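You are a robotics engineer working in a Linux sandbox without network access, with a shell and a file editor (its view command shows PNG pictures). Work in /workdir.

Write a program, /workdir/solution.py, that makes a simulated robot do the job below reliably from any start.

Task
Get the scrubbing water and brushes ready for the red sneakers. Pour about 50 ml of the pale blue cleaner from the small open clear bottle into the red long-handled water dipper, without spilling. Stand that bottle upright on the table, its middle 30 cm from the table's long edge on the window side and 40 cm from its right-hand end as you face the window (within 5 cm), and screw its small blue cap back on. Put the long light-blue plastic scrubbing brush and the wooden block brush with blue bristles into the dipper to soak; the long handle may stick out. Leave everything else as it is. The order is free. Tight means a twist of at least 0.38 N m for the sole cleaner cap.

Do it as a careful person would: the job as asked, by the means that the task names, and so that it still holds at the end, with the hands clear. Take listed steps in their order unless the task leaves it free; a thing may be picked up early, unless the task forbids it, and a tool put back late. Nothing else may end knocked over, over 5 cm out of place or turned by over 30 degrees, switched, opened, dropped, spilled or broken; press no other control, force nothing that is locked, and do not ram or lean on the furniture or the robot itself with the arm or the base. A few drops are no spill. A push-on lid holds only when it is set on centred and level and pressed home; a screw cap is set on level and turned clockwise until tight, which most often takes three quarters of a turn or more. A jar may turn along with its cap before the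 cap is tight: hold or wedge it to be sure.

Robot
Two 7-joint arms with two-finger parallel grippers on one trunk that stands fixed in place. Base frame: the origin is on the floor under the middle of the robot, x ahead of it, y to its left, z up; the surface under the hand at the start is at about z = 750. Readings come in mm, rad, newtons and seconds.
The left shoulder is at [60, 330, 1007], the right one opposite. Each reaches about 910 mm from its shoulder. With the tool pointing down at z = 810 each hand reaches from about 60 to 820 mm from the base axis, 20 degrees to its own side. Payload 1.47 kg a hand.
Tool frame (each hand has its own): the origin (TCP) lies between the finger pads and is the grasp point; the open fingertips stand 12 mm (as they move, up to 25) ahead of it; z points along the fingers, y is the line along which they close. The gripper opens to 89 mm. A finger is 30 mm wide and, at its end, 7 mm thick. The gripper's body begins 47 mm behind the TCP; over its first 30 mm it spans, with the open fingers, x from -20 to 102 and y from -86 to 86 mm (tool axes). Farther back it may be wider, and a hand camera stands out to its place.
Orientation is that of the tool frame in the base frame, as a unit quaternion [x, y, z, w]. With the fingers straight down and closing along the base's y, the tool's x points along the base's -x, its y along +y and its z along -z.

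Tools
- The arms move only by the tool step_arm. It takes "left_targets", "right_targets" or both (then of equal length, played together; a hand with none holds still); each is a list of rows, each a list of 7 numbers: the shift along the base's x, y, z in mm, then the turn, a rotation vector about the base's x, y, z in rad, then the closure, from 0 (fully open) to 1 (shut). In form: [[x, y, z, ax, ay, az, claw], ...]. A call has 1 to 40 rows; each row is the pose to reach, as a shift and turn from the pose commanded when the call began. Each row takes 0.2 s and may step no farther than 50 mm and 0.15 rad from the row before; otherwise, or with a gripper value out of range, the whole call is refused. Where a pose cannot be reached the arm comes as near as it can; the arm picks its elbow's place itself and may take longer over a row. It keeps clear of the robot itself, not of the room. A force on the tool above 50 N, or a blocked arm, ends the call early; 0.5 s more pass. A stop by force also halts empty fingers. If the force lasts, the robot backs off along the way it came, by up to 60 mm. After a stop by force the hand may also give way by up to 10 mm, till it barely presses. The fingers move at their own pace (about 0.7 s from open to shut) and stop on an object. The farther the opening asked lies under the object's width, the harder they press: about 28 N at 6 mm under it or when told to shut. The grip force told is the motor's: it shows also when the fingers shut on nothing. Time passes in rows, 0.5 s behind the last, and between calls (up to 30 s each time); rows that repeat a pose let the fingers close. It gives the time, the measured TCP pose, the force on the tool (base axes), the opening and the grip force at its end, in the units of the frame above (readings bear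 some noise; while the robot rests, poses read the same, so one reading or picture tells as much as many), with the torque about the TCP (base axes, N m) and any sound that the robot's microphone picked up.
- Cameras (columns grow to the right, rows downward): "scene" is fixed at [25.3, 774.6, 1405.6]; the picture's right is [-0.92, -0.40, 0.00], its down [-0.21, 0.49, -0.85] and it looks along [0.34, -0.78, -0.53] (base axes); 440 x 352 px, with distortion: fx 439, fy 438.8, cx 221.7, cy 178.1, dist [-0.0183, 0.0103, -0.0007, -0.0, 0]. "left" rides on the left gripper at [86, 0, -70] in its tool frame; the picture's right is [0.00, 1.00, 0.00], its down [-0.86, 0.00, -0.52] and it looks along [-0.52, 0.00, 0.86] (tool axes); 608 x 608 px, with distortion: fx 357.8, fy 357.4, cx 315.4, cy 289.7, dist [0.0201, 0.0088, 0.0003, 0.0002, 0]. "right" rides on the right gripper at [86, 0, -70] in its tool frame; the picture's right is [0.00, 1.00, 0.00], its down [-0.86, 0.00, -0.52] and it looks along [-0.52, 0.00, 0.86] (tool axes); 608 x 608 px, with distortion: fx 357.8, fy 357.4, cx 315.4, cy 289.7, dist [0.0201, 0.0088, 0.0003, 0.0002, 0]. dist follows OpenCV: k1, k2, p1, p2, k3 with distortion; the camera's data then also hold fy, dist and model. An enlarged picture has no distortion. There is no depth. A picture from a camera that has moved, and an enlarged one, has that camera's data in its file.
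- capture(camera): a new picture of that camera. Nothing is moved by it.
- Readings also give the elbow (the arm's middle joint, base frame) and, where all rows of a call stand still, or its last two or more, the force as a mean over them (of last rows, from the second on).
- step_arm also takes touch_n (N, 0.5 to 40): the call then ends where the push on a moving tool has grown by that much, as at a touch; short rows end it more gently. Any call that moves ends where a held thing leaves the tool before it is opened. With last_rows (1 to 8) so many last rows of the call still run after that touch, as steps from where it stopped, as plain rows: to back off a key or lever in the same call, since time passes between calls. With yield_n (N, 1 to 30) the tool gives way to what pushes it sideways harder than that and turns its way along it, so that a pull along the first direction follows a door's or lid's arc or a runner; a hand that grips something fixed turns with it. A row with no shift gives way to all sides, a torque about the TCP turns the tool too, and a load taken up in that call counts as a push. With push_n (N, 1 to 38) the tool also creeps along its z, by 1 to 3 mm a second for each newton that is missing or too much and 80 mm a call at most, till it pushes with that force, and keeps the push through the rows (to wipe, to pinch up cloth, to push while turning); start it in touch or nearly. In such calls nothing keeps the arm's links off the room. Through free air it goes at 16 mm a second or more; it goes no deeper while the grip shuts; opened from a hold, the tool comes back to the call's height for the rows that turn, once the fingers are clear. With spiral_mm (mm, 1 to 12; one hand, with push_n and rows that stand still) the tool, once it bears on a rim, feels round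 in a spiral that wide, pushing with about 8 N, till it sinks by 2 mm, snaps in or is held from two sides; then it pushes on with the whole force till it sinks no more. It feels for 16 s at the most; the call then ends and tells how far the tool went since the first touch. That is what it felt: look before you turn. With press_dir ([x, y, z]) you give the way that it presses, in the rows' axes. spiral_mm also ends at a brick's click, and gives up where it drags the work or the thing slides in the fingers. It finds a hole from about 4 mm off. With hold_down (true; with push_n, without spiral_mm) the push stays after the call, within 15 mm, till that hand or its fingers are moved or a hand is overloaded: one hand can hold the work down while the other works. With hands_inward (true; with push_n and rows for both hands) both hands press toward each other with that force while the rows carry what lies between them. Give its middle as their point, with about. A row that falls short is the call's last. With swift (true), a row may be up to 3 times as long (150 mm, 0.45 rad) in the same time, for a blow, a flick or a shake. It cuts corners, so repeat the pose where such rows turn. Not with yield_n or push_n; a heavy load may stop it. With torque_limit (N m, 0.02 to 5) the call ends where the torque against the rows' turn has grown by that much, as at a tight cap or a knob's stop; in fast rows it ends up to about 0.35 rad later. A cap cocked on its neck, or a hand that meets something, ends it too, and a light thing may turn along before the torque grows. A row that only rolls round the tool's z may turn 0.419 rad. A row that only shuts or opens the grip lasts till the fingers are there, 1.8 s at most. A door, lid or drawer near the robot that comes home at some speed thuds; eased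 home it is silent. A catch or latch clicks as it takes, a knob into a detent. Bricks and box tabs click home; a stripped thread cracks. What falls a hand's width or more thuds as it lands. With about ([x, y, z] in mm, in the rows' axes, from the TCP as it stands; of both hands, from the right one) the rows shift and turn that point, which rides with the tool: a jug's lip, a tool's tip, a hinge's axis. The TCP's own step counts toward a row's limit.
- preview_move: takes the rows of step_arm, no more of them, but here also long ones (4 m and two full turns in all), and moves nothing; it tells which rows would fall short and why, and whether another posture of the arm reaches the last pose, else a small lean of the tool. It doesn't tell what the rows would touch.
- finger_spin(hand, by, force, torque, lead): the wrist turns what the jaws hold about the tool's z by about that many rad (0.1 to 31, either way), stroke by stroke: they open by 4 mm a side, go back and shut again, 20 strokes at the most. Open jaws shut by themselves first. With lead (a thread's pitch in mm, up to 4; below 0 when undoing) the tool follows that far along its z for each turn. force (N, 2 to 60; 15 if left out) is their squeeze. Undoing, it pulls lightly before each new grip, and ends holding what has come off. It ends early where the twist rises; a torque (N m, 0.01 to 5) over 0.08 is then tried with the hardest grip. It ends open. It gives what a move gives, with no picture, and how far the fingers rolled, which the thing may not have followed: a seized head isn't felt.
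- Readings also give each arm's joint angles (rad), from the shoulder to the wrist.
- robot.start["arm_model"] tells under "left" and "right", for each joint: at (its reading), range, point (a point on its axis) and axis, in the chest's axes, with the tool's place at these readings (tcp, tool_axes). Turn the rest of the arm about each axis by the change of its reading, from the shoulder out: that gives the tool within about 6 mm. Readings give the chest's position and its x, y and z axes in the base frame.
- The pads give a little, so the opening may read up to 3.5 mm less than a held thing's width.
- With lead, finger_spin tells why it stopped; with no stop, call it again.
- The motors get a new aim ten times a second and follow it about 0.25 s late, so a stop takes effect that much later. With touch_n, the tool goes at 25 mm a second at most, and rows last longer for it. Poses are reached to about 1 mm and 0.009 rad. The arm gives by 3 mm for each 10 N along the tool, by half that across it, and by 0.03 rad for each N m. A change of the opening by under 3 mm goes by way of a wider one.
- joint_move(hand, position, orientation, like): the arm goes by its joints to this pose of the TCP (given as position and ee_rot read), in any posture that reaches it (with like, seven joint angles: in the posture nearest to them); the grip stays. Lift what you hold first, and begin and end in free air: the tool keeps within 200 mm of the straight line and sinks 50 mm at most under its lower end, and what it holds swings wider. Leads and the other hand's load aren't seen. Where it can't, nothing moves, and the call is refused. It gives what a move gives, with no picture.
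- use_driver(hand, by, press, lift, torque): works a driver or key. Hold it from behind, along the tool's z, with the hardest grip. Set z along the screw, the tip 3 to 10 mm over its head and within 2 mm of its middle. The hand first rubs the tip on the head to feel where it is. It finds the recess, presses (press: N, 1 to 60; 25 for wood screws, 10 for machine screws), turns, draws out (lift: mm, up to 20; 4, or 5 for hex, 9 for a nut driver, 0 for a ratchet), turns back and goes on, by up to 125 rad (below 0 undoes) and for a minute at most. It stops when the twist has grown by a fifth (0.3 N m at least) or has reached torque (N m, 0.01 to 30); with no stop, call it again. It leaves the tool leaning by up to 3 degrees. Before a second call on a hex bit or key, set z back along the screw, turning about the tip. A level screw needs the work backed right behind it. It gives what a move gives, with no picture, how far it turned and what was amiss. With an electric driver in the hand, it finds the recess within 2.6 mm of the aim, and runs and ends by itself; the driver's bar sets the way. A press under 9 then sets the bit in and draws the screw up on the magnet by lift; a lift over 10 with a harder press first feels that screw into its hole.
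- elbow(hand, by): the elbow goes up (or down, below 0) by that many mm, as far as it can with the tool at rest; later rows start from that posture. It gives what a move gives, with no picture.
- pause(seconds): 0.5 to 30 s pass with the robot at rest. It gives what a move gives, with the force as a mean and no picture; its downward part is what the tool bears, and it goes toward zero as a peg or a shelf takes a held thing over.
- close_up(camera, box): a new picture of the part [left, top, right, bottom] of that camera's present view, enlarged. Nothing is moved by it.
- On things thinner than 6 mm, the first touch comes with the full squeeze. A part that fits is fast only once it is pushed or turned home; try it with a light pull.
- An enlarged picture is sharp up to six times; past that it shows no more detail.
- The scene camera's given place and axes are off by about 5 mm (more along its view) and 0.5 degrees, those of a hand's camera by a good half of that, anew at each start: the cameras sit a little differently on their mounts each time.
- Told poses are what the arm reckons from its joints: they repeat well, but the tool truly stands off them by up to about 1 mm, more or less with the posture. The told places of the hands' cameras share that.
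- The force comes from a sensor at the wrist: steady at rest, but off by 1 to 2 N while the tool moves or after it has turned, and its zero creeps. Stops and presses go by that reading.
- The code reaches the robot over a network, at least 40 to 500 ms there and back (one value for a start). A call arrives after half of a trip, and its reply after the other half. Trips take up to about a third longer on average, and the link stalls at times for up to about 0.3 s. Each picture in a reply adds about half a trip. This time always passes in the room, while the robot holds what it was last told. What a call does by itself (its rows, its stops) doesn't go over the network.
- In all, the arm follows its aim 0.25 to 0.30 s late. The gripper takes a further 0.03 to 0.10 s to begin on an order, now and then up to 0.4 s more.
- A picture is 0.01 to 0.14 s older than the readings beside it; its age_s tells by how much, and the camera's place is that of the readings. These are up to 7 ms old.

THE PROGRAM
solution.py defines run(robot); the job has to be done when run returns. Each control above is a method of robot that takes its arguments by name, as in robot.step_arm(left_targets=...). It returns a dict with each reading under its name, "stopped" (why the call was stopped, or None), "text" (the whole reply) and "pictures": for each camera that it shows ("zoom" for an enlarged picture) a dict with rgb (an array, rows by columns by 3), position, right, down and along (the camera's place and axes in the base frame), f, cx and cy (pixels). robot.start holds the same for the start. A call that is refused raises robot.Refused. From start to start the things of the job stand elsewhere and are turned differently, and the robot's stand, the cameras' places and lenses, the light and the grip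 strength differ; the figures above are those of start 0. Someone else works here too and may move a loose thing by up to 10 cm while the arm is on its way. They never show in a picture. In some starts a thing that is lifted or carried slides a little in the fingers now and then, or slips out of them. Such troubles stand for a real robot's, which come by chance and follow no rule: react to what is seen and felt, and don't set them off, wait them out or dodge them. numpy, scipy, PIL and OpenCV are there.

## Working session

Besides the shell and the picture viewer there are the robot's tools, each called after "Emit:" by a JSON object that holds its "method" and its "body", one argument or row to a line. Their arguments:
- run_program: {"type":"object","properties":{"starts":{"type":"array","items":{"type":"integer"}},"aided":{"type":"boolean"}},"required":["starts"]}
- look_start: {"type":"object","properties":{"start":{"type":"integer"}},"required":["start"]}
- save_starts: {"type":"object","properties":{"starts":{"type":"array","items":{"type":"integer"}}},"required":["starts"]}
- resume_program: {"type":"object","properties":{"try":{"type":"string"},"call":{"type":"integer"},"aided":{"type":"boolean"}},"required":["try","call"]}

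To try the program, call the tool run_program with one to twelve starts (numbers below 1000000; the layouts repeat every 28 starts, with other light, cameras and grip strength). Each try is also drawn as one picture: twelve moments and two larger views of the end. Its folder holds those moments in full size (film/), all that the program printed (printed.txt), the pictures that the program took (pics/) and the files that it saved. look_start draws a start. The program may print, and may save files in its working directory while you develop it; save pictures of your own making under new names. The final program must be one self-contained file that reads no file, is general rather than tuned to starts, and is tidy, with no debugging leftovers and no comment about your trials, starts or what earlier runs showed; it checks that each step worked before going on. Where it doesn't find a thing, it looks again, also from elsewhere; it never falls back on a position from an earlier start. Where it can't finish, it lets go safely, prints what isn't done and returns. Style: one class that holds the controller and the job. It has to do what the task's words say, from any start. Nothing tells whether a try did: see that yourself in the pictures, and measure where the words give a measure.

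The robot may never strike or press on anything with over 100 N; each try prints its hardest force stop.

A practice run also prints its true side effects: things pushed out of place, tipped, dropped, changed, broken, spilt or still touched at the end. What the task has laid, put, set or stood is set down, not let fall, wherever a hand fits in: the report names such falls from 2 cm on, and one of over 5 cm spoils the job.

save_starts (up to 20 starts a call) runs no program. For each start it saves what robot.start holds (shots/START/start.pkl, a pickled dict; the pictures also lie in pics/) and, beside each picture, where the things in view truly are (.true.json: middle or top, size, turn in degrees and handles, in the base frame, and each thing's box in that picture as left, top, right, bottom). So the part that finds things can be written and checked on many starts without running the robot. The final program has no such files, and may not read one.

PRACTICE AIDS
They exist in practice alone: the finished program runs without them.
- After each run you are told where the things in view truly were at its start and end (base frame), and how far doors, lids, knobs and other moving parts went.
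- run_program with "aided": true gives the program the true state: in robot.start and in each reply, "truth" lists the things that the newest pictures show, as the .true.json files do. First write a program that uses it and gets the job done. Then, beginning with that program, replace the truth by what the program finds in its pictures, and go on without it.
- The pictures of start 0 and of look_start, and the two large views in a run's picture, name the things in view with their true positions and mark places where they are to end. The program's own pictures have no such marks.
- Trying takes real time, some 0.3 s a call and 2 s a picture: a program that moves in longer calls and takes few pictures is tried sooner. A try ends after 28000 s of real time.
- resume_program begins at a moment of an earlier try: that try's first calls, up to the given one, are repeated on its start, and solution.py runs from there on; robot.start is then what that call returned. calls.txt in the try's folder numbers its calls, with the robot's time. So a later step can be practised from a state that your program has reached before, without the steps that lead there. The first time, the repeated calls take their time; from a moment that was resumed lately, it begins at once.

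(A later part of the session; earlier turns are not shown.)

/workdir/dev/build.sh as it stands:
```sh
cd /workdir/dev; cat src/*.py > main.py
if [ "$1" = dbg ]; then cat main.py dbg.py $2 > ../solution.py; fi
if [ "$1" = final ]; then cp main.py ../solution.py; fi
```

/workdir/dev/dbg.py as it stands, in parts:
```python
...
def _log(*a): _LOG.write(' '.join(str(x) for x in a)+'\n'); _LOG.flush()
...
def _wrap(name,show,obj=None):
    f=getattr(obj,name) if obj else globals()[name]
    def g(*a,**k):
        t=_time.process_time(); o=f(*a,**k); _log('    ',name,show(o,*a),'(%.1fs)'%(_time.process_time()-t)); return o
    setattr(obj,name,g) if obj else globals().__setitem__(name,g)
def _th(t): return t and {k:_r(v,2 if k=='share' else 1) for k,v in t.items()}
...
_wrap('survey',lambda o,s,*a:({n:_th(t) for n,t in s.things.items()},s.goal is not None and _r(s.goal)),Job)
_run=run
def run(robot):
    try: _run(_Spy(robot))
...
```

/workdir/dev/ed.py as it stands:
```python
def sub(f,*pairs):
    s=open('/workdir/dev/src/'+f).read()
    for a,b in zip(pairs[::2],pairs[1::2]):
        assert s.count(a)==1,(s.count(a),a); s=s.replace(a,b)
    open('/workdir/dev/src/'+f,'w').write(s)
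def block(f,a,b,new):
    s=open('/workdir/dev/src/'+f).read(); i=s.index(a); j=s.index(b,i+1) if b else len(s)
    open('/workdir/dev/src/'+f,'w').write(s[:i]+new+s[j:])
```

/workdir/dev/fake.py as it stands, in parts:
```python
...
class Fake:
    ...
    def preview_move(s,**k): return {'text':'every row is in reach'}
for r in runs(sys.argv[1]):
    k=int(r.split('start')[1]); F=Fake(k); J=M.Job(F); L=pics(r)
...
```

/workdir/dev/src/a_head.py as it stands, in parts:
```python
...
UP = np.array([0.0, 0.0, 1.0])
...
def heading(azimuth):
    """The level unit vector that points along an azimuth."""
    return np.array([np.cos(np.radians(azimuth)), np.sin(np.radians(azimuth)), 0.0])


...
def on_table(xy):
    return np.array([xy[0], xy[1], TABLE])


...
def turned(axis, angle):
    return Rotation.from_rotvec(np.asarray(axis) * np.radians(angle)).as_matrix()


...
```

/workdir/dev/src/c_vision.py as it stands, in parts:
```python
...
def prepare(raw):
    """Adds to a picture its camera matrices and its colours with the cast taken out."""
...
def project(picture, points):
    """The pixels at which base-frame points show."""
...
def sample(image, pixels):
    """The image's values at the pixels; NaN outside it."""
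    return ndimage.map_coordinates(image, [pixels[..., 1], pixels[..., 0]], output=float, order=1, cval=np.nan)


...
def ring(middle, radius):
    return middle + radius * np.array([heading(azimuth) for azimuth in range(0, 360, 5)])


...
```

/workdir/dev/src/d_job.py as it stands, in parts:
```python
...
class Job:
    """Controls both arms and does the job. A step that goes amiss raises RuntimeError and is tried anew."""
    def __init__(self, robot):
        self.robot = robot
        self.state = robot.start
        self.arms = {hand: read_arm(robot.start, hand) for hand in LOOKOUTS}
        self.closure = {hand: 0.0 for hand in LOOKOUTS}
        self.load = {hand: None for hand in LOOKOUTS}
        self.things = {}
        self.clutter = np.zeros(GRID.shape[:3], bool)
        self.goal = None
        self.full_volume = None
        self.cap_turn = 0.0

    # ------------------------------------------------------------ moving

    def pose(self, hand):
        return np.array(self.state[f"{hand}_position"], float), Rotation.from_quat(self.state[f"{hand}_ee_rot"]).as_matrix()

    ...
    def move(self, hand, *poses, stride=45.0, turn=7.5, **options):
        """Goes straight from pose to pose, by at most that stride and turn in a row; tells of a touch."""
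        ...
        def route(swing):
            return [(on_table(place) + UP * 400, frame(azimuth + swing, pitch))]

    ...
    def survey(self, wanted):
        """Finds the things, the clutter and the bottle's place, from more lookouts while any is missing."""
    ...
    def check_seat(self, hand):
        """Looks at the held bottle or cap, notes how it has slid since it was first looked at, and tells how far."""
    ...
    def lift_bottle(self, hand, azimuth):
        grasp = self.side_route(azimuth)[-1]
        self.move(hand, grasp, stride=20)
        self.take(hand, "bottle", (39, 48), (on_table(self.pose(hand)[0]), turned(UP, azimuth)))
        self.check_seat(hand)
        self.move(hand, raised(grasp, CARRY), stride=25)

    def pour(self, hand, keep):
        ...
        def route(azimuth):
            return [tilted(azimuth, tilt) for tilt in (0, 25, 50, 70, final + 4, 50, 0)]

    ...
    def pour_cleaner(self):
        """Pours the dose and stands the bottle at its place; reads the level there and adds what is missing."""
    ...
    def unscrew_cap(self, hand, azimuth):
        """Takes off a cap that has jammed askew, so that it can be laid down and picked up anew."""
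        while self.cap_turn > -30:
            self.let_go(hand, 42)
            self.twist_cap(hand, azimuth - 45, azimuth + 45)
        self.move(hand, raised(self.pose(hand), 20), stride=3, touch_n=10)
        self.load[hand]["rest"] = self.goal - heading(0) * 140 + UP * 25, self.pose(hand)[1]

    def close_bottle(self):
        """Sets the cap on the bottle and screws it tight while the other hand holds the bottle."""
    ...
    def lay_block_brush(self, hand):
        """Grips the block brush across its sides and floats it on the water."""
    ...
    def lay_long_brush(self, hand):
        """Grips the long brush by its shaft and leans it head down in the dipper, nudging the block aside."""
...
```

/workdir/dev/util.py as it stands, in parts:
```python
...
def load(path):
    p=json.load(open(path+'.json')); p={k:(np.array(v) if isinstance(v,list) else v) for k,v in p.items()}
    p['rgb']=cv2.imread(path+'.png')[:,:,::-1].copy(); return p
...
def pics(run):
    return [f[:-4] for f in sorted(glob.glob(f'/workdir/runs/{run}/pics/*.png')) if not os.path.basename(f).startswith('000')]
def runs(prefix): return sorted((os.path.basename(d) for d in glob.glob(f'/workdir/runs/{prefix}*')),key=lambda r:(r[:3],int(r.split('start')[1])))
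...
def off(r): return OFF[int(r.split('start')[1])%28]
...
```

```bash
cd /workdir/dev && python - <<'E'
from ed import *
sub('d_job.py','''        self.cap_turn = 0.0

''','''        self.cap_rest = None
        self.cap_turn = 0.0

''','''self.goal - heading(0) * 140 + UP * 25, self.pose(hand)[1]''','''self.cap_rest''',
'''turned(UP, azimuth)))
        self.check_seat(hand)
        self.move(hand, lifted''','''turned(UP, azimuth)))
        self.cap_rest = self.pose(hand)
        self.check_seat(hand)
        self.move(hand, lifted''')
from util import *; import main as M
for r in runs('012')[1:]:
    log=json.load(open(f'../runs/{r}/log.json')); s=r
    for i in (0,15,16,22,23,25):
        if i>=len(log): continue
        p=M.prepare(load(pics(r)[i])); c=np.array(log[i]['cap']['centre'],float)+[0,0,7]; px=M.project(p,M.ring(c,6)); s+=f' {i}:'+str([round(float(np.median(M.sample(h,px))),2 if k==1 else 0) for k,h in enumerate(p['hsv'])])
    print(s)
E
sh build.sh; python - <<'E'
s=open('fake.py').read(); i=s.index('for r in runs(')
s=s[:i]+'''from tv import tr
for r in runs(sys.argv[1]):
    k=int(r.split('start')[1]); F=Fake(k%28); J=M.Job(F); L=pics(r)
    if r<'013': L=[f'/workdir/shots/{k}/pics/000_{h}' for h in M.LOOKOUTS]+L
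    F.capture=lambda camera:{'pictures':{camera:load(L.pop(0) if len(L)>1 else L[0])}}
    J.survey(['bottle']); print(r,J.things['bottle']['at'][:2],J.goal[:2]); J.look=lambda h:None
    J.things.setdefault('block brush',{'at':M.on_table(off(r)+[295,120]),'azimuth':90})
    ch=J.choose; rr=M.rate_routes; last=[]
    def rate(*a): o=rr(*a); last[:]=[np.sort(o[0])[:2]]; return o
    M.rate_routes=rate
    def choose(h,o,route,*a,**kw):
        c=ch(h,o,route,*a,**kw); n=route.__qualname__.split('.')[1]
        if len(o)>3 and any(w in n for w in sys.argv[2:] or ['']): print('  ',n,np.array(c),last[0],np.array(J.state[h+'_joint angles']))
        return c
    def still(n,p): J.things[n].setdefault('foot',J.things[n]['at']); return True
    J.choose=choose; J.still_there=still; J.check_seat=lambda h:0; V=[100,100,50]; J.measure=lambda p:V.pop(0); tk=J.take
    def take(h,n,w,p): F.w=sum(w)/2; tk(h,n,w,p)
    C=[0,1]; M.shows_capped=lambda *a:C.pop(0)
    J.take=take; J.seat_cap=lambda *a:setattr(J,'cap_turn',200); J.reach_down=lambda h,g:J.move(h,g)
    J.pour_cleaner(); J.close_bottle(); J.lay_block_brush('left'); J.lay_long_brush('left')
    M.rate_routes=rr
'''
open('fake.py','w').write(s)
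E
python fake.py 012 | sed 's/  */ /g'
```

```text
012_start11 0:[205.0, 0.61, 206.0] 15:[205.0, 0.64, 222.0] 16:[205.0, 0.63, 190.0] 22:[204.0, 0.64, 193.0] 23:[204.0, 0.63, 207.0] 25:[204.0, 0.64, 214.0]
012_start12 0:[206.0, 0.63, 186.0] 15:[205.0, 0.65, 189.0] 16:[206.0, 0.62, 167.0] 22:[206.0, 0.63, 192.0] 23:[205.0, 0.64, 197.0] 25:[205.0, 0.63, 193.0]
012_start25 0:[206.0, 0.64, 170.0] 15:[206.0, 0.64, 195.0] 16:[205.0, 0.64, 173.0]
012_start10 [638. -57.6] [ 614.6 -168.7]
 pour_cleaner [65.2 25. ] [15.9 16.1] [ 0.2 0. -0.1 2.1 1.5 1. -2. ]
 pour [105.2] [0.5 0.5] [ 0.3 -0.1 0. 2.4 1.3 1.3 -2.3]
 stand_bottle [48.2] [2.3 3.3] [ 0.3 0.1 -0.2 2.3 1.9 0.7 -2.3]
Poured about 50 ml of the cleaner.
 pick_cap [75 90] [0.5 0.5] [ 0.4 -0.1 -0. 1.9 -0. 1.4 -2.5]
 hold_bottle [-20.] [2.1 2.4] [-0. 0.2 0.9 2. -1.6 0.6 -1.3]
The cap is tight after 335 degrees.
 lay_block_brush [ 0 90 0] [6.6 6.8] [ 0.6 -0.8 0.1 2.4 0. 1.5 2.3]
 bring_to_dipper [-42.2] [0.3 0.4] [ 0.8 -0.5 -0.1 2.4 -0. 1.1 0. ]
 lay_long_brush [80 20] [1.5 1.6] [ 0.5 -0.6 0.1 2.3 -0.3 1.5 1.8]
 bring_to_dipper [-42.2] [0.3 0.5] [ 0.8 -0.5 -0.1 2.4 -0. 1.1 0. ]
012_start11 [ 600.5 -160.5] [ 607.7 -266.7]
 pour_cleaner [57.4 50. ] [0.7 0.7] [ 0.1 -0.2 -0.3 2.4 1.4 1. -2.1]
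 pour [97.4] [0.5 0.5] [ 0.1 -0.2 -0.1 2.6 1.2 1.4 -2.3]
 stand_bottle [46.6] [1.1 2.5] [ 0.2 0. -0.3 2.3 1.7 0.9 -2.3]
Poured about 50 ml of the cleaner.
 pick_cap [60 90] [0.5 0.5] [ 0.1 -0.2 0. 2. 0. 1.4 -2.5]
 hold_bottle [-25.5] [21.4 21.6] [-1.7 -0.4 2.6 1.8 -1.3 0.3 -1.5]
The cap is tight after 335 degrees.
 lay_block_brush [ 0 90 20] [4.1 4.3] [ 0.7 -0.6 0.1 2.3 0.1 1.4 2.4]
 bring_to_dipper [-51.2] [0.5 0.5] [ 1. -0.2 -0.1 2.2 -0. 1.1 0. ]
 lay_long_brush [90 5] [3.2 8.5] [ 0.5 -0.4 0.2 2.2 -0.2 1.5 2. ]
 bring_to_dipper [-51.2] [1.5 1.8] [ 1. -0.2 -0.1 2.2 -0. 1.1 0. ]
012_start12 [ 616. -177.4] [ 657.6 -269.4]
 pour_cleaner [63.3 50. ] [0.3 0.3] [-0.2 -0. -0.1 2.2 1.4 1.2 -2.1]
 pour [103.3] [0.5 0.5] [-0. 0. 0. 2.3 1.2 1.5 -2.3]
 stand_bottle [45.8] [0.5 1.9] [ 0. 0.2 -0.1 2.1 1.7 0.9 -2.2]
Poured about 50 ml of the cleaner.
 pick_cap [60 90] [0.5 0.5] [ 0.2 -0. -0. 1.8 -0. 1.4 -2.5]
 hold_bottle [-23.1] [22.9 23. ] [-1.9 -0.5 2.7 1.6 -1.2 0.3 -1.6]
The cap is tight after 335 degrees.
 lay_block_brush [ 0 90 20] [4. 4.4] [ 0.6 -0.5 0.2 2.2 0.1 1.4 2.3]
 bring_to_dipper [-45.9] [0.4 0.4] [ 0.9 -0.2 -0.1 2.1 -0. 1.1 0. ]
 lay_long_brush [80 20] [0.4 0.9] [ 0.3 -0.3 0.3 2.1 -0.2 1.4 1.9]
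 bring_to_dipper [-45.9] [0.5 0.5] [ 0.9 -0.2 -0.1 2.1 -0. 1.1 0. ]
012_start25 [ 672.1 -154.6] [ 698.1 -218.2]
 pour_cleaner [56. 50.] [0.3 0.3] [ 0. 0. -0.1 2.1 1.5 1. -2. ]
 pour [106.] [0.4 0.5] [ 0.1 0.2 0. 2.1 1.2 1.4 -2.3]
 stand_bottle [41.9] [0.2 0.6] [ 0.1 0.3 -0.1 2. 1.9 0.7 -2.2]
Poured about 50 ml of the cleaner.
 pick_cap [60 90] [0.5 0.5] [ 0.1 0.2 0.1 1.6 -0. 1.4 -2.4]
 hold_bottle [-18.7] [0.8 0.9] [ 0.5 0.4 0.4 1.6 -1.5 0.6 -1.5]
The cap is tight after 335 degrees.
 lay_block_brush [ 0 90 0] [3.1 3.2] [ 0.4 -0.4 0.2 2.2 0.1 1.4 2.1]
 bring_to_dipper [-38.2] [0.3 0.3] [ 0.8 -0.1 -0.1 2.1 -0. 1.1 0. ]
 lay_long_brush [80 20] [0.3 0.4] [ 0.3 -0.3 0.2 2.1 -0.3 1.4 1.8]
 bring_to_dipper [-38.2] [0.4 0.5] [ 0.7 -0.1 -0. 2.1 -0. 1.1 0. ]
```

```bash
cd /workdir/dev && python - <<'E'
s=open('dbg.py').read()
s=s.replace("_run=run\n","""_wrap('centre_on_bottle',lambda o,s,*a:_th(s.things['bottle']),Job)
_wrap('see_soaking',lambda o,*a:(a[1],_th(o)))
_print=print
def print(*a): _log('  PRINT',*a); _print(*a)
_run=run
""")
open('dbg.py','w').write(s)
E
sh build.sh dbg
```

```text
(no output)
```

Emit:
{"method": "run_program", "body": {
  "starts": [13,14,15,16,17,18,19,20,21,22,23,24],
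  "aided": true
}}

```text
start 13: the program ran to its end; ended at 453 s after 263 calls; force stops 0; side effects: none; picture: runs/013_start13/film.png
truly, at the start (base frame, mm): sole cleaner bottle middle [628.0, -89.0, 808.0], turned 2.0 degrees; red water dipper middle [318.0, 9.0, 812.0], turned -125.0 degrees; right table top top [556.0, -330.0, 750.0], turned -90.0 degrees; blue scrubbing brush middle [339.0, 247.0, 765.0], turned -111.0 degrees; blue-bristled block brush middle [245.0, 170.0, 771.0], turned -90.0 degrees; soap pump middle [449.0, 152.0, 912.0], slid to -0.0 (shut 0.0, open 10.0); pump top middle [448.0, 156.0, 823.0], turned -90.0 degrees; white spray cap middle [539.0, 118.0, 867.0], turned -102.0 degrees; white cleaner spray button middle [542.0, 161.0, 856.0], slid to -0.0 (shut 0.0, open 4.0); clear spray cap middle [542.0, 161.0, 848.0], turned -90.0 degrees; soap pump bottle middle [448.0, 156.0, 813.0], turned -90.0 degrees; waterproofing spray can middle [539.0, 118.0, 805.0], turned -102.0 degrees; white cleaner spray middle [542.0, 161.0, 798.0], turned -90.0 degrees; right red sneaker middle [485.0, 403.0, 801.0], turned -41.0 degrees; outer lace end middle [661.0, 244.0, 788.0]; inner lace end middle [647.0, 342.0, 783.0]
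truly, at the end (base frame, mm): sole cleaner bottle middle [607.0, -171.0, 808.0], turned -6.0 degrees; red water dipper middle [318.0, 9.0, 812.0], turned -125.0 degrees; right table top top [556.0, -330.0, 750.0], turned -90.0 degrees; blue scrubbing brush middle [324.0, 86.0, 868.0], turned 129.0 degrees; blue-bristled block brush middle [368.0, 84.0, 817.0], turned 151.0 degrees; soap pump middle [449.0, 152.0, 912.0], slid to -0.0 (shut 0.0, open 10.0); pump top middle [448.0, 156.0, 823.0], turned -90.0 degrees; glass jar middle [615.0, -365.0, 836.0], turned -90.0 degrees; small spray bottle trigger middle [789.0, -471.0, 930.0], turned to -0.0 degrees (shut 0.0, open 20.0); sole cleaner cap middle [607.0, -171.0, 862.0], turned 139.0 degrees; white spray cap middle [539.0, 118.0, 867.0], turned -102.0 degrees; soap pump bottle middle [448.0, 156.0, 813.0], turned -90.0 degrees; white cleaner spray button middle [542.0, 161.0, 856.0], slid to -0.0 (shut 0.0, open 4.0); clear spray cap middle [542.0, 161.0, 848.0], turned -90.0 degrees; waterproofing spray can middle [539.0, 118.0, 805.0], turned -102.0 degrees; white cleaner spray middle [542.0, 161.0, 798.0], turned -90.0 degrees
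truly, parts that move: soap pump slides from 0 (shut) to 10 (open) mm: -0 at the start, -0 to -0 on the way, -0 at the end; white cleaner spray button slides from 0 (shut) to 4 (open) mm: -0 at the start, -0 to -0 on the way, -0 at the end; small spray bottle trigger turns from 0 (shut) to 20 (open) degrees: -0 at the start, -0 to -0 on the way, -0 at the end
Poured about 48 ml of the cleaner.
Mishap: the cap does not go over the neck.
The cap is tight after 352 degrees.
The block brush is in the dipper.
The long brush is in the dipper.
The job is done.

start 14: the program ran to its end; ended at 499 s after 347 calls; force stops 0; side effects: none; picture: runs/013_start14/film.png
truly, at the start (base frame, mm): sole cleaner bottle middle [679.0, -137.0, 808.0], turned 71.0 degrees; red water dipper middle [318.0, -41.0, 812.0], turned -125.0 degrees; right table top top [556.0, -380.0, 750.0], turned -90.0 degrees; blue scrubbing brush middle [339.0, 197.0, 765.0], turned -111.0 degrees; blue-bristled block brush middle [245.0, 120.0, 771.0], turned -90.0 degrees; soap pump middle [449.0, 102.0, 912.0], slid to -0.0 (shut 0.0, open 10.0); pump top middle [448.0, 106.0, 823.0], turned -90.0 degrees; white spray cap middle [539.0, 68.0, 867.0], turned -102.0 degrees; white cleaner spray button middle [542.0, 111.0, 856.0], slid to -0.0 (shut 0.0, open 4.0); clear spray cap middle [542.0, 111.0, 848.0], turned -90.0 degrees; soap pump bottle middle [448.0, 106.0, 813.0], turned -90.0 degrees; waterproofing spray can middle [539.0, 68.0, 805.0], turned -102.0 degrees; white cleaner spray middle [542.0, 111.0, 798.0], turned -90.0 degrees
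truly, at the end (base frame, mm): sole cleaner bottle middle [605.0, -215.0, 808.0], turned 76.0 degrees; red water dipper middle [318.0, -41.0, 812.0], turned -125.0 degrees; right table top top [556.0, -380.0, 750.0], turned -90.0 degrees; blue scrubbing brush middle [325.0, 37.0, 868.0], turned 128.0 degrees; blue-bristled block brush middle [370.0, 35.0, 817.0], turned 144.0 degrees; soap pump middle [449.0, 102.0, 912.0], slid to -0.0 (shut 0.0, open 10.0); pump top middle [448.0, 106.0, 823.0], turned -90.0 degrees; glass jar middle [615.0, -415.0, 836.0], turned -90.0 degrees; sole cleaner cap middle [605.0, -215.0, 862.0], turned 118.0 degrees; small spray bottle trigger middle [790.0, -521.0, 930.0], turned to -0.0 degrees (shut 0.0, open 20.0); white spray cap middle [539.0, 68.0, 867.0], turned -102.0 degrees; soap pump bottle middle [448.0, 106.0, 813.0], turned -90.0 degrees; white cleaner spray button middle [542.0, 111.0, 856.0], slid to -0.0 (shut 0.0, open 4.0); clear spray cap middle [542.0, 111.0, 848.0], turned -90.0 degrees; waterproofing spray can middle [539.0, 68.0, 805.0], turned -102.0 degrees; white cleaner spray middle [542.0, 111.0, 798.0], turned -90.0 degrees
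truly, parts that move: soap pump slides from 0 (shut) to 10 (open) mm: -0 at the start, -0 to -0 on the way, -0 at the end; white cleaner spray button slides from 0 (shut) to 4 (open) mm: -0 at the start, -0 to -0 on the way, -0 at the end; small spray bottle trigger turns from 0 (shut) to 20 (open) degrees: -0 at the start, -0 to -0 on the way, -0 at the end
Mishap: the bottle slipped out of the right hand.
Poured about 48 ml of the cleaner.
Mishap: the cap does not go over the neck.
Mishap: the cap does not go over the neck.
The cap is tight after 353 degrees.
The block brush is in the dipper.
The long brush is in the dipper.
The job is done.

start 15: the program ran to its end; ended at 286 s after 158 calls; force stops 0; side effects: none; picture: runs/013_start15/film.png
truly, at the start (base frame, mm): sole cleaner bottle middle [638.0, -197.0, 808.0], turned 66.0 degrees; red water dipper middle [318.0, -91.0, 812.0], turned -125.0 degrees; right table top top [556.0, -430.0, 750.0], turned -90.0 degrees; blue scrubbing brush middle [339.0, 147.0, 765.0], turned -111.0 degrees; blue-bristled block brush middle [245.0, 70.0, 771.0], turned -90.0 degrees; soap pump middle [449.0, 52.0, 912.0], slid to -0.0 (shut 0.0, open 10.0); pump top middle [448.0, 56.0, 823.0], turned -90.0 degrees; white spray cap middle [539.0, 18.0, 867.0], turned -102.0 degrees; white cleaner spray button middle [542.0, 61.0, 856.0], slid to -0.0 (shut 0.0, open 4.0); clear spray cap middle [542.0, 61.0, 848.0], turned -90.0 degrees; soap pump bottle middle [448.0, 56.0, 813.0], turned -90.0 degrees; waterproofing spray can middle [539.0, 18.0, 805.0], turned -102.0 degrees; white cleaner spray middle [542.0, 61.0, 798.0], turned -90.0 degrees; right red sneaker middle [485.0,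 304.0, 801.0], turned -41.0 degrees
truly, at the end (base frame, mm): sole cleaner bottle middle [604.0, -268.0, 808.0], turned 71.0 degrees; red water dipper middle [318.0, -91.0, 812.0], turned -125.0 degrees; right table top top [556.0, -430.0, 750.0], turned -90.0 degrees; blue scrubbing brush middle [326.0, -13.0, 868.0], turned 129.0 degrees; blue-bristled block brush middle [368.0, -15.0, 817.0], turned 151.0 degrees; soap pump middle [449.0, 52.0, 912.0], slid to -0.0 (shut 0.0, open 10.0); pump top middle [448.0, 56.0, 823.0], turned -90.0 degrees; glass jar middle [615.0, -465.0, 836.0], turned -90.0 degrees; small spray bottle trigger middle [790.0, -571.0, 930.0], turned to -0.0 degrees (shut 0.0, open 20.0); sole cleaner cap middle [604.0, -268.0, 862.0], turned 118.0 degrees; white spray cap middle [539.0, 18.0, 867.0], turned -102.0 degrees; soap pump bottle middle [448.0, 56.0, 813.0], turned -90.0 degrees; white cleaner spray button middle [542.0, 61.0, 856.0], slid to -0.0 (shut 0.0, open 4.0); clear spray cap middle [542.0, 61.0, 848.0], turned -90.0 degrees; waterproofing spray can middle [539.0, 18.0, 805.0], turned -102.0 degrees; white cleaner spray middle [542.0, 61.0, 798.0], turned -90.0 degrees
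truly, parts that move: soap pump slides from 0 (shut) to 10 (open) mm: -0 at the start, -0 to -0 on the way, -0 at the end; white cleaner spray button slides from 0 (shut) to 4 (open) mm: -0 at the start, -0 to -0 on the way, -0 at the end; small spray bottle trigger turns from 0 (shut) to 20 (open) degrees: -0 at the start, -0 to -0 on the way, -0 at the end
Poured about 52 ml of the cleaner.
The cap is tight after 396 degrees.
The block brush is in the dipper.
The long brush is in the dipper.
The job is done.

start 16: the program ran to its end; ended at 371 s after 236 calls; force stops 0; side effects: none; picture: runs/013_start16/film.png
truly, at the start (base frame, mm): sole cleaner bottle middle [666.0, -106.0, 808.0], turned -53.0 degrees; red water dipper middle [318.0, -41.0, 812.0], turned -125.0 degrees; right table top top [556.0, -380.0, 750.0], turned -90.0 degrees; blue scrubbing brush middle [339.0, 197.0, 765.0], turned -111.0 degrees; blue-bristled block brush middle [245.0, 120.0, 771.0], turned -90.0 degrees; soap pump middle [449.0, 102.0, 912.0], slid to -0.0 (shut 0.0, open 10.0); pump top middle [448.0, 106.0, 823.0], turned -90.0 degrees; white spray cap middle [539.0, 68.0, 867.0], turned -102.0 degrees; white cleaner spray button middle [542.0, 111.0, 856.0], slid to -0.0 (shut 0.0, open 4.0); clear spray cap middle [542.0, 111.0, 848.0], turned -90.0 degrees; soap pump bottle middle [448.0, 106.0, 813.0], turned -90.0 degrees; waterproofing spray can middle [539.0, 68.0, 805.0], turned -102.0 degrees; white cleaner spray middle [542.0, 111.0, 798.0], turned -90.0 degrees; right red sneaker middle [485.0, 354.0, 801.0], turned -41.0 degrees; sole cleaner cap middle [470.0, -230.0, 757.0], turned -90.0 degrees
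truly, at the end (base frame, mm): sole cleaner bottle middle [611.0, -212.0, 808.0], turned -76.0 degrees; red water dipper middle [318.0, -41.0, 812.0], turned -125.0 degrees; right table top top [556.0, -380.0, 750.0], turned -90.0 degrees; blue scrubbing brush middle [339.0, 197.0, 765.0], turned -111.0 degrees; blue-bristled block brush middle [358.0, 10.0, 818.0], turned 156.0 degrees; soap pump middle [449.0, 102.0, 912.0], slid to -0.0 (shut 0.0, open 10.0); pump top middle [448.0, 106.0, 823.0], turned -90.0 degrees; glass jar middle [615.0, -415.0, 836.0], turned -90.0 degrees; sole cleaner cap middle [611.0, -212.0, 862.0], turned 133.0 degrees; small spray bottle trigger middle [790.0, -521.0, 930.0], turned to -0.0 degrees (shut 0.0, open 20.0); white spray cap middle [539.0, 68.0, 867.0], turned -102.0 degrees; soap pump bottle middle [448.0, 106.0, 813.0], turned -90.0 degrees; white cleaner spray button middle [542.0, 111.0, 856.0], slid to -0.0 (shut 0.0, open 4.0); clear spray cap middle [542.0, 111.0, 848.0], turned -90.0 degrees; waterproofing spray can middle [539.0, 68.0, 805.0], turned -102.0 degrees; white cleaner spray middle [542.0, 111.0, 798.0], turned -90.0 degrees
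truly, parts that move: soap pump slides from 0 (shut) to 10 (open) mm: -0 at the start, -0 to -0 on the way, -0 at the end; white cleaner spray button slides from 0 (shut) to 4 (open) mm: -0 at the start, -0 to -0 on the way, -0 at the end; small spray bottle trigger turns from 0 (shut) to 20 (open) degrees: -0 at the start, -0 to -0 on the way, -0 at the end
Poured about 51 ml of the cleaner.
The cap is tight after 356 degrees.
The block brush is in the dipper.
Mishap: the long brush is not to be seen.
Mishap: the long brush is not to be seen.
Mishap: the long brush is not to be seen.
Mishap: the long brush is not to be seen.
Mishap: the long brush is not to be seen.
Not done: soaking the long brush.

start 17: the program ran to its end; ended at 349 s after 245 calls; force stops 0; side effects: none; picture: runs/013_start17/film.png
truly, at the start (base frame, mm): sole cleaner bottle middle [556.0, -159.0, 808.0], turned 41.0 degrees; red water dipper middle [318.0, -41.0, 812.0], turned -125.0 degrees; right table top top [556.0, -380.0, 750.0], turned -90.0 degrees; blue scrubbing brush middle [339.0, 197.0, 765.0], turned -111.0 degrees; blue-bristled block brush middle [245.0, 120.0, 771.0], turned -90.0 degrees; soap pump middle [449.0, 102.0, 912.0], slid to -0.0 (shut 0.0, open 10.0); pump top middle [448.0, 106.0, 823.0], turned -90.0 degrees; white spray cap middle [539.0, 68.0, 867.0], turned -102.0 degrees; white cleaner spray button middle [542.0, 111.0, 856.0], slid to -0.0 (shut 0.0, open 4.0); clear spray cap middle [542.0, 111.0, 848.0], turned -90.0 degrees; soap pump bottle middle [448.0, 106.0, 813.0], turned -90.0 degrees; waterproofing spray can middle [539.0, 68.0, 805.0], turned -102.0 degrees; white cleaner spray middle [542.0, 111.0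, 798.0], turned -90.0 degrees; sole cleaner cap middle [470.0, -230.0, 757.0], turned -90.0 degrees
truly, at the end (base frame, mm): sole cleaner bottle middle [608.0, -214.0, 808.0], turned 16.0 degrees; red water dipper middle [319.0, -40.0, 812.0], turned -125.0 degrees; right table top top [556.0, -380.0, 750.0], turned -90.0 degrees; blue scrubbing brush middle [322.0, 33.0, 869.0], turned 132.0 degrees; blue-bristled block brush middle [365.0, 34.0, 817.0], turned 158.0 degrees; soap pump middle [449.0, 102.0, 912.0], slid to -0.0 (shut 0.0, open 10.0); pump top middle [448.0, 106.0, 823.0], turned -90.0 degrees; glass jar middle [615.0, -415.0, 836.0], turned -90.0 degrees; small spray bottle trigger middle [789.0, -521.0, 930.0], turned to -0.0 degrees (shut 0.0, open 20.0); sole cleaner cap middle [608.0, -214.0, 862.0], turned 132.0 degrees; white spray cap middle [539.0, 68.0, 867.0], turned -102.0 degrees; soap pump bottle middle [448.0, 106.0, 813.0], turned -90.0 degrees; white cleaner spray button middle [542.0, 111.0, 856.0], slid to -0.0 (shut 0.0, open 4.0); clear spray cap middle [542.0, 111.0, 848.0], turned -90.0 degrees; waterproofing spray can middle [539.0, 68.0, 805.0], turned -102.0 degrees; white cleaner spray middle [542.0, 111.0, 798.0], turned -90.0 degrees
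truly, parts that move: soap pump slides from 0 (shut) to 10 (open) mm: -0 at the start, -0 to -0 on the way, -0 at the end; white cleaner spray button slides from 0 (shut) to 4 (open) mm: -0 at the start, -0 to -0 on the way, -0 at the end; small spray bottle trigger turns from 0 (shut) to 20 (open) degrees: -0 at the start, -0 to -0 on the way, -0 at the end
Poured about 50 ml of the cleaner.
Mishap: the cap does not go over the neck.
The cap is tight after 355 degrees.
The block brush is in the dipper.
The long brush is in the dipper.
The job is done.

start 18: the program ran to its end; ended at 301 s after 158 calls; force stops 0; side effects: none; picture: runs/013_start18/film.png
truly, at the start (base frame, mm): sole cleaner bottle middle [700.0, -157.0, 808.0], turned -10.0 degrees; red water dipper middle [368.0, -41.0, 812.0], turned -125.0 degrees; right table top top [606.0, -380.0, 750.0], turned -90.0 degrees; blue scrubbing brush middle [389.0, 197.0, 765.0], turned -111.0 degrees; blue-bristled block brush middle [295.0, 120.0, 771.0], turned -90.0 degrees; soap pump middle [499.0, 102.0, 912.0], slid to -0.0 (shut 0.0, open 10.0); pump top middle [498.0, 106.0, 823.0], turned -90.0 degrees; white spray cap middle [589.0, 68.0, 867.0], turned -102.0 degrees; white cleaner spray button middle [592.0, 111.0, 856.0], slid to -0.0 (shut 0.0, open 4.0); soap pump bottle middle [498.0, 106.0, 813.0], turned -90.0 degrees; clear spray cap middle [592.0, 111.0, 848.0], turned -90.0 degrees
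truly, at the end (base frame, mm): sole cleaner bottle middle [657.0, -217.0, 808.0], turned -16.0 degrees; red water dipper middle [369.0, -41.0, 812.0], turned -125.0 degrees; right table top top [606.0, -380.0, 750.0], turned -90.0 degrees; blue scrubbing brush middle [373.0, 45.0, 872.0], turned 111.0 degrees; blue-bristled block brush middle [418.0, 29.0, 821.0], turned 141.0 degrees; soap pump middle [499.0, 102.0, 912.0], slid to -0.0 (shut 0.0, open 10.0); pump top middle [498.0, 106.0, 823.0], turned -90.0 degrees; glass jar middle [665.0, -415.0, 836.0], turned -90.0 degrees; small spray bottle trigger middle [839.0, -521.0, 930.0], turned to -0.0 degrees (shut 0.0, open 20.0); sole cleaner cap middle [657.0, -217.0, 862.0], turned 119.0 degrees; white spray cap middle [589.0, 68.0, 867.0], turned -102.0 degrees; soap pump bottle middle [498.0, 106.0, 813.0], turned -90.0 degrees; white cleaner spray button middle [592.0, 111.0, 856.0], slid to -0.0 (shut 0.0, open 4.0); clear spray cap middle [592.0, 111.0, 848.0], turned -90.0 degrees; waterproofing spray can middle [589.0, 68.0, 805.0], turned -102.0 degrees; white cleaner spray middle [592.0, 111.0, 798.0], turned -90.0 degrees
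truly, parts that move: soap pump slides from 0 (shut) to 10 (open) mm: -0 at the start, -0 to -0 on the way, -0 at the end; white cleaner spray button slides from 0 (shut) to 4 (open) mm: -0 at the start, -0 to -0 on the way, -0 at the end; small spray bottle trigger turns from 0 (shut) to 20 (open) degrees: -0 at the start, -0 to -0 on the way, -0 at the end
Poured about 54 ml of the cleaner.
The cap is tight after 352 degrees.
The block brush is in the dipper.
The long brush is in the dipper.
The job is done.

start 19: the program ran to its end; ended at 263 s after 158 calls; force stops 0; side effects: none; picture: runs/013_start19/film.png
truly, at the start (base frame, mm): sole cleaner bottle middle [582.0, -157.0, 808.0], turned -43.0 degrees; red water dipper middle [318.0, -41.0, 812.0], turned -125.0 degrees; right table top top [556.0, -380.0, 750.0], turned -90.0 degrees; blue scrubbing brush middle [339.0, 197.0, 765.0], turned -111.0 degrees; blue-bristled block brush middle [245.0, 120.0, 771.0], turned -90.0 degrees; soap pump middle [449.0, 102.0, 912.0], slid to -0.0 (shut 0.0, open 10.0); pump top middle [448.0, 106.0, 823.0], turned -90.0 degrees; white spray cap middle [539.0, 68.0, 867.0], turned -102.0 degrees; white cleaner spray button middle [542.0, 111.0, 856.0], slid to -0.0 (shut 0.0, open 4.0); clear spray cap middle [542.0, 111.0, 848.0], turned -90.0 degrees; soap pump bottle middle [448.0, 106.0, 813.0], turned -90.0 degrees; waterproofing spray can middle [539.0, 68.0, 805.0], turned -102.0 degrees; white cleaner spray middle [542.0, 111.0, 798.0], turned -90.0 degrees
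truly, at the end (base frame, mm): sole cleaner bottle middle [602.0, -215.0, 808.0], turned -60.0 degrees; red water dipper middle [318.0, -41.0, 812.0], turned -125.0 degrees; right table top top [556.0, -380.0, 750.0], turned -90.0 degrees; blue scrubbing brush middle [318.0, 40.0, 871.0], turned 120.0 degrees; blue-bristled block brush middle [368.0, 29.0, 821.0], turned 140.0 degrees; soap pump middle [449.0, 102.0, 912.0], slid to -0.0 (shut 0.0, open 10.0); pump top middle [448.0, 106.0, 823.0], turned -90.0 degrees; glass jar middle [615.0, -415.0, 836.0], turned -90.0 degrees; sole cleaner cap middle [602.0, -215.0, 862.0], turned 118.0 degrees; small spray bottle trigger middle [789.0, -521.0, 930.0], turned to -0.0 degrees (shut 0.0, open 20.0); white spray cap middle [539.0, 68.0, 867.0], turned -102.0 degrees; soap pump bottle middle [448.0, 106.0, 813.0], turned -90.0 degrees; white cleaner spray button middle [542.0, 111.0, 856.0], slid to -0.0 (shut 0.0, open 4.0); clear spray cap middle [542.0, 111.0, 848.0], turned -90.0 degrees; waterproofing spray can middle [539.0, 68.0, 805.0], turned -102.0 degrees; white cleaner spray middle [542.0, 111.0, 798.0], turned -90.0 degrees
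truly, parts that move: soap pump slides from 0 (shut) to 10 (open) mm: -0 at the start, -0 to -0 on the way, -0 at the end; white cleaner spray button slides from 0 (shut) to 4 (open) mm: -0 at the start, -0 to -0 on the way, -0 at the end; small spray bottle trigger turns from 0 (shut) to 20 (open) degrees: -0 at the start, -0 to -0 on the way, -0 at the end
Poured about 50 ml of the cleaner.
The cap is tight after 354 degrees.
The block brush is in the dipper.
The long brush is in the dipper.
The job is done.

start 20: the program ran to its end; ended at 269 s after 160 calls; force stops 0; side effects: none; picture: runs/013_start20/film.png
truly, at the start (base frame, mm): sole cleaner bottle middle [657.0, -139.0, 808.0], turned 108.0 degrees; red water dipper middle [318.0, -41.0, 812.0], turned -125.0 degrees; right table top top [556.0, -380.0, 750.0], turned -90.0 degrees; blue scrubbing brush middle [339.0, 197.0, 765.0], turned -111.0 degrees; blue-bristled block brush middle [245.0, 120.0, 771.0], turned -90.0 degrees; soap pump middle [449.0, 102.0, 912.0], slid to -0.0 (shut 0.0, open 10.0); pump top middle [448.0, 106.0, 823.0], turned -90.0 degrees; white spray cap middle [539.0, 68.0, 867.0], turned -102.0 degrees; white cleaner spray button middle [542.0, 111.0, 856.0], slid to -0.0 (shut 0.0, open 4.0); clear spray cap middle [542.0, 111.0, 848.0], turned -90.0 degrees; soap pump bottle middle [448.0, 106.0, 813.0], turned -90.0 degrees; waterproofing spray can middle [539.0, 68.0, 805.0], turned -102.0 degrees; white cleaner spray middle [542.0, 111.0, 798.0], turned -90.0 degrees; right red sneaker middle [485.0, 353.0, 801.0], turned -41.0 degrees
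truly, at the end (base frame, mm): sole cleaner bottle middle [608.0, -215.0, 808.0], turned 101.0 degrees; red water dipper middle [318.0, -41.0, 812.0], turned -125.0 degrees; right table top top [556.0, -380.0, 750.0], turned -90.0 degrees; blue scrubbing brush middle [323.0, 35.0, 869.0], turned 131.0 degrees; blue-bristled block brush middle [364.0, 34.0, 817.0], turned 159.0 degrees; soap pump middle [449.0, 102.0, 912.0], slid to -0.0 (shut 0.0, open 10.0); pump top middle [448.0, 106.0, 823.0], turned -90.0 degrees; glass jar middle [615.0, -415.0, 836.0], turned -90.0 degrees; sole cleaner cap middle [608.0, -215.0, 862.0], turned 118.0 degrees; small spray bottle trigger middle [789.0, -521.0, 930.0], turned to -0.0 degrees (shut 0.0, open 20.0); white spray cap middle [539.0, 68.0, 867.0], turned -102.0 degrees; soap pump bottle middle [448.0, 106.0, 813.0], turned -90.0 degrees; white cleaner spray button middle [542.0, 111.0, 856.0], slid to -0.0 (shut 0.0, open 4.0); clear spray cap middle [542.0, 111.0, 848.0], turned -90.0 degrees; waterproofing spray can middle [539.0, 68.0, 805.0], turned -102.0 degrees; white cleaner spray middle [542.0, 111.0, 798.0], turned -90.0 degrees
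truly, parts that move: soap pump slides from 0 (shut) to 10 (open) mm: -0 at the start, -0 to -0 on the way, -0 at the end; white cleaner spray button slides from 0 (shut) to 4 (open) mm: -0 at the start, -0 to -0 on the way, -0 at the end; small spray bottle trigger turns from 0 (shut) to 20 (open) degrees: -0 at the start, -0 to -0 on the way, -0 at the end
Poured about 55 ml of the cleaner.
The cap is tight after 352 degrees.
The block brush is in the dipper.
The long brush is in the dipper.
The job is done.

start 21: the program ran to its end; ended at 259 s after 158 calls; force stops 0; side effects: none; picture: runs/013_start21/film.png
truly, at the start (base frame, mm): sole cleaner bottle middle [557.0, -54.0, 808.0], turned 68.0 degrees; red water dipper middle [318.0, 9.0, 812.0], turned -125.0 degrees; right table top top [556.0, -330.0, 750.0], turned -90.0 degrees; blue scrubbing brush middle [339.0, 247.0, 765.0], turned -111.0 degrees; blue-bristled block brush middle [245.0, 170.0, 771.0], turned -90.0 degrees; soap pump middle [449.0, 152.0, 912.0], slid to -0.0 (shut 0.0, open 10.0); pump top middle [448.0, 156.0, 823.0], turned -90.0 degrees; sole cleaner cap middle [470.0, -180.0, 757.0], turned -90.0 degrees; white spray cap middle [539.0, 118.0, 867.0], turned -102.0 degrees; phone middle [346.0, -302.0, 755.0], turned -95.0 degrees; white cleaner spray button middle [542.0, 161.0, 856.0], slid to -0.0 (shut 0.0, open 4.0); clear spray cap middle [542.0, 161.0, 848.0], turned -90.0 degrees; soap pump bottle middle [448.0, 156.0, 813.0], turned -90.0 degrees; glass jar middle [615.0, -365.0, 836.0], turned -90.0 degrees; waterproofing spray can middle [539.0, 118.0, 805.0], turned -102.0 degrees; white cleaner spray middle [542.0, 161.0, 798.0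], turned -90.0 degrees
truly, at the end (base frame, mm): sole cleaner bottle middle [605.0, -163.0, 808.0], turned 47.0 degrees; red water dipper middle [318.0, 9.0, 812.0], turned -125.0 degrees; right table top top [556.0, -330.0, 750.0], turned -90.0 degrees; blue scrubbing brush middle [322.0, 84.0, 869.0], turned 131.0 degrees; blue-bristled block brush middle [366.0, 84.0, 817.0], turned 153.0 degrees; soap pump middle [449.0, 152.0, 912.0], slid to -0.0 (shut 0.0, open 10.0); pump top middle [448.0, 156.0, 823.0], turned -90.0 degrees; glass jar middle [615.0, -365.0, 836.0], turned -90.0 degrees; sole cleaner cap middle [605.0, -163.0, 862.0], turned 121.0 degrees; small spray bottle trigger middle [789.0, -471.0, 930.0], turned to -0.0 degrees (shut 0.0, open 20.0); white spray cap middle [539.0, 118.0, 867.0], turned -102.0 degrees; soap pump bottle middle [448.0, 156.0, 813.0], turned -90.0 degrees; white cleaner spray button middle [542.0, 161.0, 856.0], slid to -0.0 (shut 0.0, open 4.0); clear spray cap middle [542.0, 161.0, 848.0], turned -90.0 degrees; waterproofing spray can middle [539.0, 118.0, 805.0], turned -102.0 degrees; white cleaner spray middle [542.0, 161.0, 798.0], turned -90.0 degrees
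truly, parts that move: soap pump slides from 0 (shut) to 10 (open) mm: -0 at the start, -0 to -0 on the way, -0 at the end; white cleaner spray button slides from 0 (shut) to 4 (open) mm: -0 at the start, -0 to -0 on the way, -0 at the end; small spray bottle trigger turns from 0 (shut) to 20 (open) degrees: -0 at the start, -0 to -0 on the way, -0 at the end
Poured about 48 ml of the cleaner.
The cap is tight after 353 degrees.
The block brush is in the dipper.
The long brush is in the dipper.
The job is done.

start 22: the program ran to its end; ended at 265 s after 156 calls; force stops 0; side effects: none; picture: runs/013_start22/film.png
truly, at the start (base frame, mm): sole cleaner bottle middle [655.0, -203.0, 808.0], turned 7.0 degrees; red water dipper middle [368.0, -91.0, 812.0], turned -125.0 degrees; right table top top [606.0, -430.0, 750.0], turned -90.0 degrees; blue scrubbing brush middle [389.0, 147.0, 765.0], turned -111.0 degrees; blue-bristled block brush middle [295.0, 70.0, 771.0], turned -90.0 degrees; soap pump middle [499.0, 52.0, 912.0], slid to -0.0 (shut 0.0, open 10.0); pump top middle [498.0, 56.0, 823.0], turned -90.0 degrees; white spray cap middle [589.0, 18.0, 867.0], turned -102.0 degrees; soap pump bottle middle [498.0, 56.0, 813.0], turned -90.0 degrees; white cleaner spray button middle [592.0, 61.0, 856.0], slid to -0.0 (shut 0.0, open 4.0); clear spray cap middle [592.0, 61.0, 848.0], turned -90.0 degrees; waterproofing spray can middle [589.0, 18.0, 805.0], turned -102.0 degrees; white cleaner spray middle [592.0, 61.0, 798.0], turned -90.0 degrees; right red sneaker middle [535.0, 303.0, 801.0], turned -41.0 degrees; sole cleaner cap middle [520.0, -280.0, 757.0], turned -90.0 degrees; phone middle [396.0, -402.0, 755.0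], turned -95.0 degrees
truly, at the end (base frame, mm): sole cleaner bottle middle [659.0, -266.0, 808.0], turned -1.0 degrees; red water dipper middle [368.0, -91.0, 812.0], turned -125.0 degrees; right table top top [606.0, -430.0, 750.0], turned -90.0 degrees; blue scrubbing brush middle [375.0, -13.0, 868.0], turned 129.0 degrees; blue-bristled block brush middle [416.0, -16.0, 817.0], turned 153.0 degrees; soap pump middle [499.0, 52.0, 912.0], slid to -0.0 (shut 0.0, open 10.0); pump top middle [498.0, 56.0, 823.0], turned -90.0 degrees; glass jar middle [665.0, -465.0, 836.0], turned -90.0 degrees; small spray bottle trigger middle [839.0, -571.0, 930.0], turned to -0.0 degrees (shut 0.0, open 20.0); sole cleaner cap middle [659.0, -266.0, 862.0], turned 117.0 degrees; white spray cap middle [589.0, 18.0, 867.0], turned -102.0 degrees; soap pump bottle middle [498.0, 56.0, 813.0], turned -90.0 degrees; white cleaner spray button middle [592.0, 61.0, 856.0], slid to -0.0 (shut 0.0, open 4.0); clear spray cap middle [592.0, 61.0, 848.0], turned -90.0 degrees; waterproofing spray can middle [589.0, 18.0, 805.0], turned -102.0 degrees; white cleaner spray middle [592.0, 61.0, 798.0], turned -90.0 degrees
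truly, parts that move: soap pump slides from 0 (shut) to 10 (open) mm: -0 at the start, -0 to -0 on the way, -0 at the end; white cleaner spray button slides from 0 (shut) to 4 (open) mm: -0 at the start, -0 to -0 on the way, -0 at the end; small spray bottle trigger turns from 0 (shut) to 20 (open) degrees: -0 at the start, -0 to -0 on the way, -0 at the end
Poured about 50 ml of the cleaner.
The cap is tight after 352 degrees.
The block brush is in the dipper.
The long brush is in the dipper.
The job is done.

start 23: the program ran to its end; ended at 250 s after 156 calls; force stops 0; side effects: none; picture: runs/013_start23/film.png
truly, at the start (base frame, mm): sole cleaner bottle middle [628.0, -191.0, 808.0], turned 23.0 degrees; red water dipper middle [318.0, -91.0, 812.0], turned -125.0 degrees; right table top top [556.0, -430.0, 750.0], turned -90.0 degrees; blue scrubbing brush middle [339.0, 147.0, 765.0], turned -111.0 degrees; blue-bristled block brush middle [245.0, 70.0, 771.0], turned -90.0 degrees; soap pump middle [449.0, 52.0, 912.0], slid to -0.0 (shut 0.0, open 10.0); pump top middle [448.0, 56.0, 823.0], turned -90.0 degrees; white spray cap middle [539.0, 18.0, 867.0], turned -102.0 degrees; soap pump bottle middle [448.0, 56.0, 813.0], turned -90.0 degrees; white cleaner spray button middle [542.0, 61.0, 856.0], slid to -0.0 (shut 0.0, open 4.0); clear spray cap middle [542.0, 61.0, 848.0], turned -90.0 degrees; waterproofing spray can middle [539.0, 18.0, 805.0], turned -102.0 degrees; sole cleaner cap middle [470.0, -280.0, 757.0], turned -90.0 degrees; white cleaner spray middle [542.0, 61.0, 798.0], turned -90.0 degrees
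truly, at the end (base frame, mm): sole cleaner bottle middle [603.0, -265.0, 808.0], turned 23.0 degrees; red water dipper middle [319.0, -91.0, 812.0], turned -125.0 degrees; right table top top [556.0, -430.0, 750.0], turned -90.0 degrees; blue scrubbing brush middle [323.0, -16.0, 868.0], turned 132.0 degrees; blue-bristled block brush middle [369.0, -15.0, 817.0], turned 148.0 degrees; soap pump middle [449.0, 52.0, 912.0], slid to -0.0 (shut 0.0, open 10.0); pump top middle [448.0, 56.0, 823.0], turned -90.0 degrees; glass jar middle [615.0, -465.0, 836.0], turned -90.0 degrees; sole cleaner cap middle [603.0, -265.0, 862.0], turned 116.0 degrees; small spray bottle trigger middle [789.0, -571.0, 930.0], turned to -0.0 degrees (shut 0.0, open 20.0); white spray cap middle [539.0, 18.0, 867.0], turned -102.0 degrees; soap pump bottle middle [448.0, 56.0, 813.0], turned -90.0 degrees; white cleaner spray button middle [542.0, 61.0, 856.0], slid to -0.0 (shut 0.0, open 4.0); clear spray cap middle [542.0, 61.0, 848.0], turned -90.0 degrees; waterproofing spray can middle [539.0, 18.0, 805.0], turned -102.0 degrees; white cleaner spray middle [542.0, 61.0, 798.0], turned -90.0 degrees
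truly, parts that move: soap pump slides from 0 (shut) to 10 (open) mm: -0 at the start, -0 to -0 on the way, -0 at the end; white cleaner spray button slides from 0 (shut) to 4 (open) mm: -0 at the start, -0 to -0 on the way, -0 at the end; small spray bottle trigger turns from 0 (shut) to 20 (open) degrees: -0 at the start, -0 to -0 on the way, -0 at the end
Poured about 51 ml of the cleaner.
The cap is tight after 383 degrees.
The block brush is in the dipper.
The long brush is in the dipper.
The job is done.

start 24: the program ran to its end; ended at 288 s after 154 calls; force stops 0; side effects: none; picture: runs/013_start24/film.png
truly, at the start (base frame, mm): sole cleaner bottle middle [678.0, -140.0, 808.0], turned -25.0 degrees; red water dipper middle [318.0, -41.0, 812.0], turned -125.0 degrees; right table top top [556.0, -380.0, 750.0], turned -90.0 degrees; blue scrubbing brush middle [339.0, 197.0, 765.0], turned -111.0 degrees; blue-bristled block brush middle [245.0, 120.0, 771.0], turned -90.0 degrees; soap pump middle [449.0, 102.0, 912.0], slid to -0.0 (shut 0.0, open 10.0); pump top middle [448.0, 106.0, 823.0], turned -90.0 degrees; white spray cap middle [539.0, 68.0, 867.0], turned -102.0 degrees; white cleaner spray button middle [542.0, 111.0, 856.0], slid to -0.0 (shut 0.0, open 4.0); clear spray cap middle [542.0, 111.0, 848.0], turned -90.0 degrees; sole cleaner cap middle [470.0, -230.0, 757.0], turned -90.0 degrees; soap pump bottle middle [448.0, 106.0, 813.0], turned -90.0 degrees; phone middle [346.0, -352.0, 755.0], turned -95.0 degrees; glass jar middle [615.0, -415.0, 836.0], turned -90.0 degrees; waterproofing spray can middle [539.0, 68.0, 805.0], turned -102.0 degrees; white cleaner spray middle [542.0, 111.0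, 798.0], turned -90.0 degrees
truly, at the end (base frame, mm): sole cleaner bottle middle [600.0, -215.0, 808.0], turned -34.0 degrees; red water dipper middle [318.0, -41.0, 812.0], turned -125.0 degrees; right table top top [556.0, -380.0, 750.0], turned -90.0 degrees; blue scrubbing brush middle [325.0, 37.0, 868.0], turned 129.0 degrees; blue-bristled block brush middle [367.0, 35.0, 817.0], turned 151.0 degrees; soap pump middle [449.0, 102.0, 912.0], slid to -0.0 (shut 0.0, open 10.0); pump top middle [448.0, 106.0, 823.0], turned -90.0 degrees; glass jar middle [615.0, -415.0, 836.0], turned -90.0 degrees; sole cleaner cap middle [600.0, -215.0, 862.0], turned 115.0 degrees; small spray bottle trigger middle [790.0, -521.0, 930.0], turned to -0.0 degrees (shut 0.0, open 20.0); white spray cap middle [539.0, 68.0, 867.0], turned -102.0 degrees; soap pump bottle middle [448.0, 106.0, 813.0], turned -90.0 degrees; white cleaner spray button middle [542.0, 111.0, 856.0], slid to -0.0 (shut 0.0, open 4.0); clear spray cap middle [542.0, 111.0, 848.0], turned -90.0 degrees; waterproofing spray can middle [539.0, 68.0, 805.0], turned -102.0 degrees; white cleaner spray middle [542.0, 111.0, 798.0], turned -90.0 degrees
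truly, parts that move: soap pump slides from 0 (shut) to 10 (open) mm: -0 at the start, -0 to -0 on the way, -0 at the end; white cleaner spray button slides from 0 (shut) to 4 (open) mm: -0 at the start, -0 to -0 on the way, -0 at the end; small spray bottle trigger turns from 0 (shut) to 20 (open) degrees: -0 at the start, -0 to -0 on the way, -0 at the end
Poured about 53 ml of the cleaner.
The cap is tight after 354 degrees.
The block brush is in the dipper.
The long brush is in the dipper.
The job is done.
```

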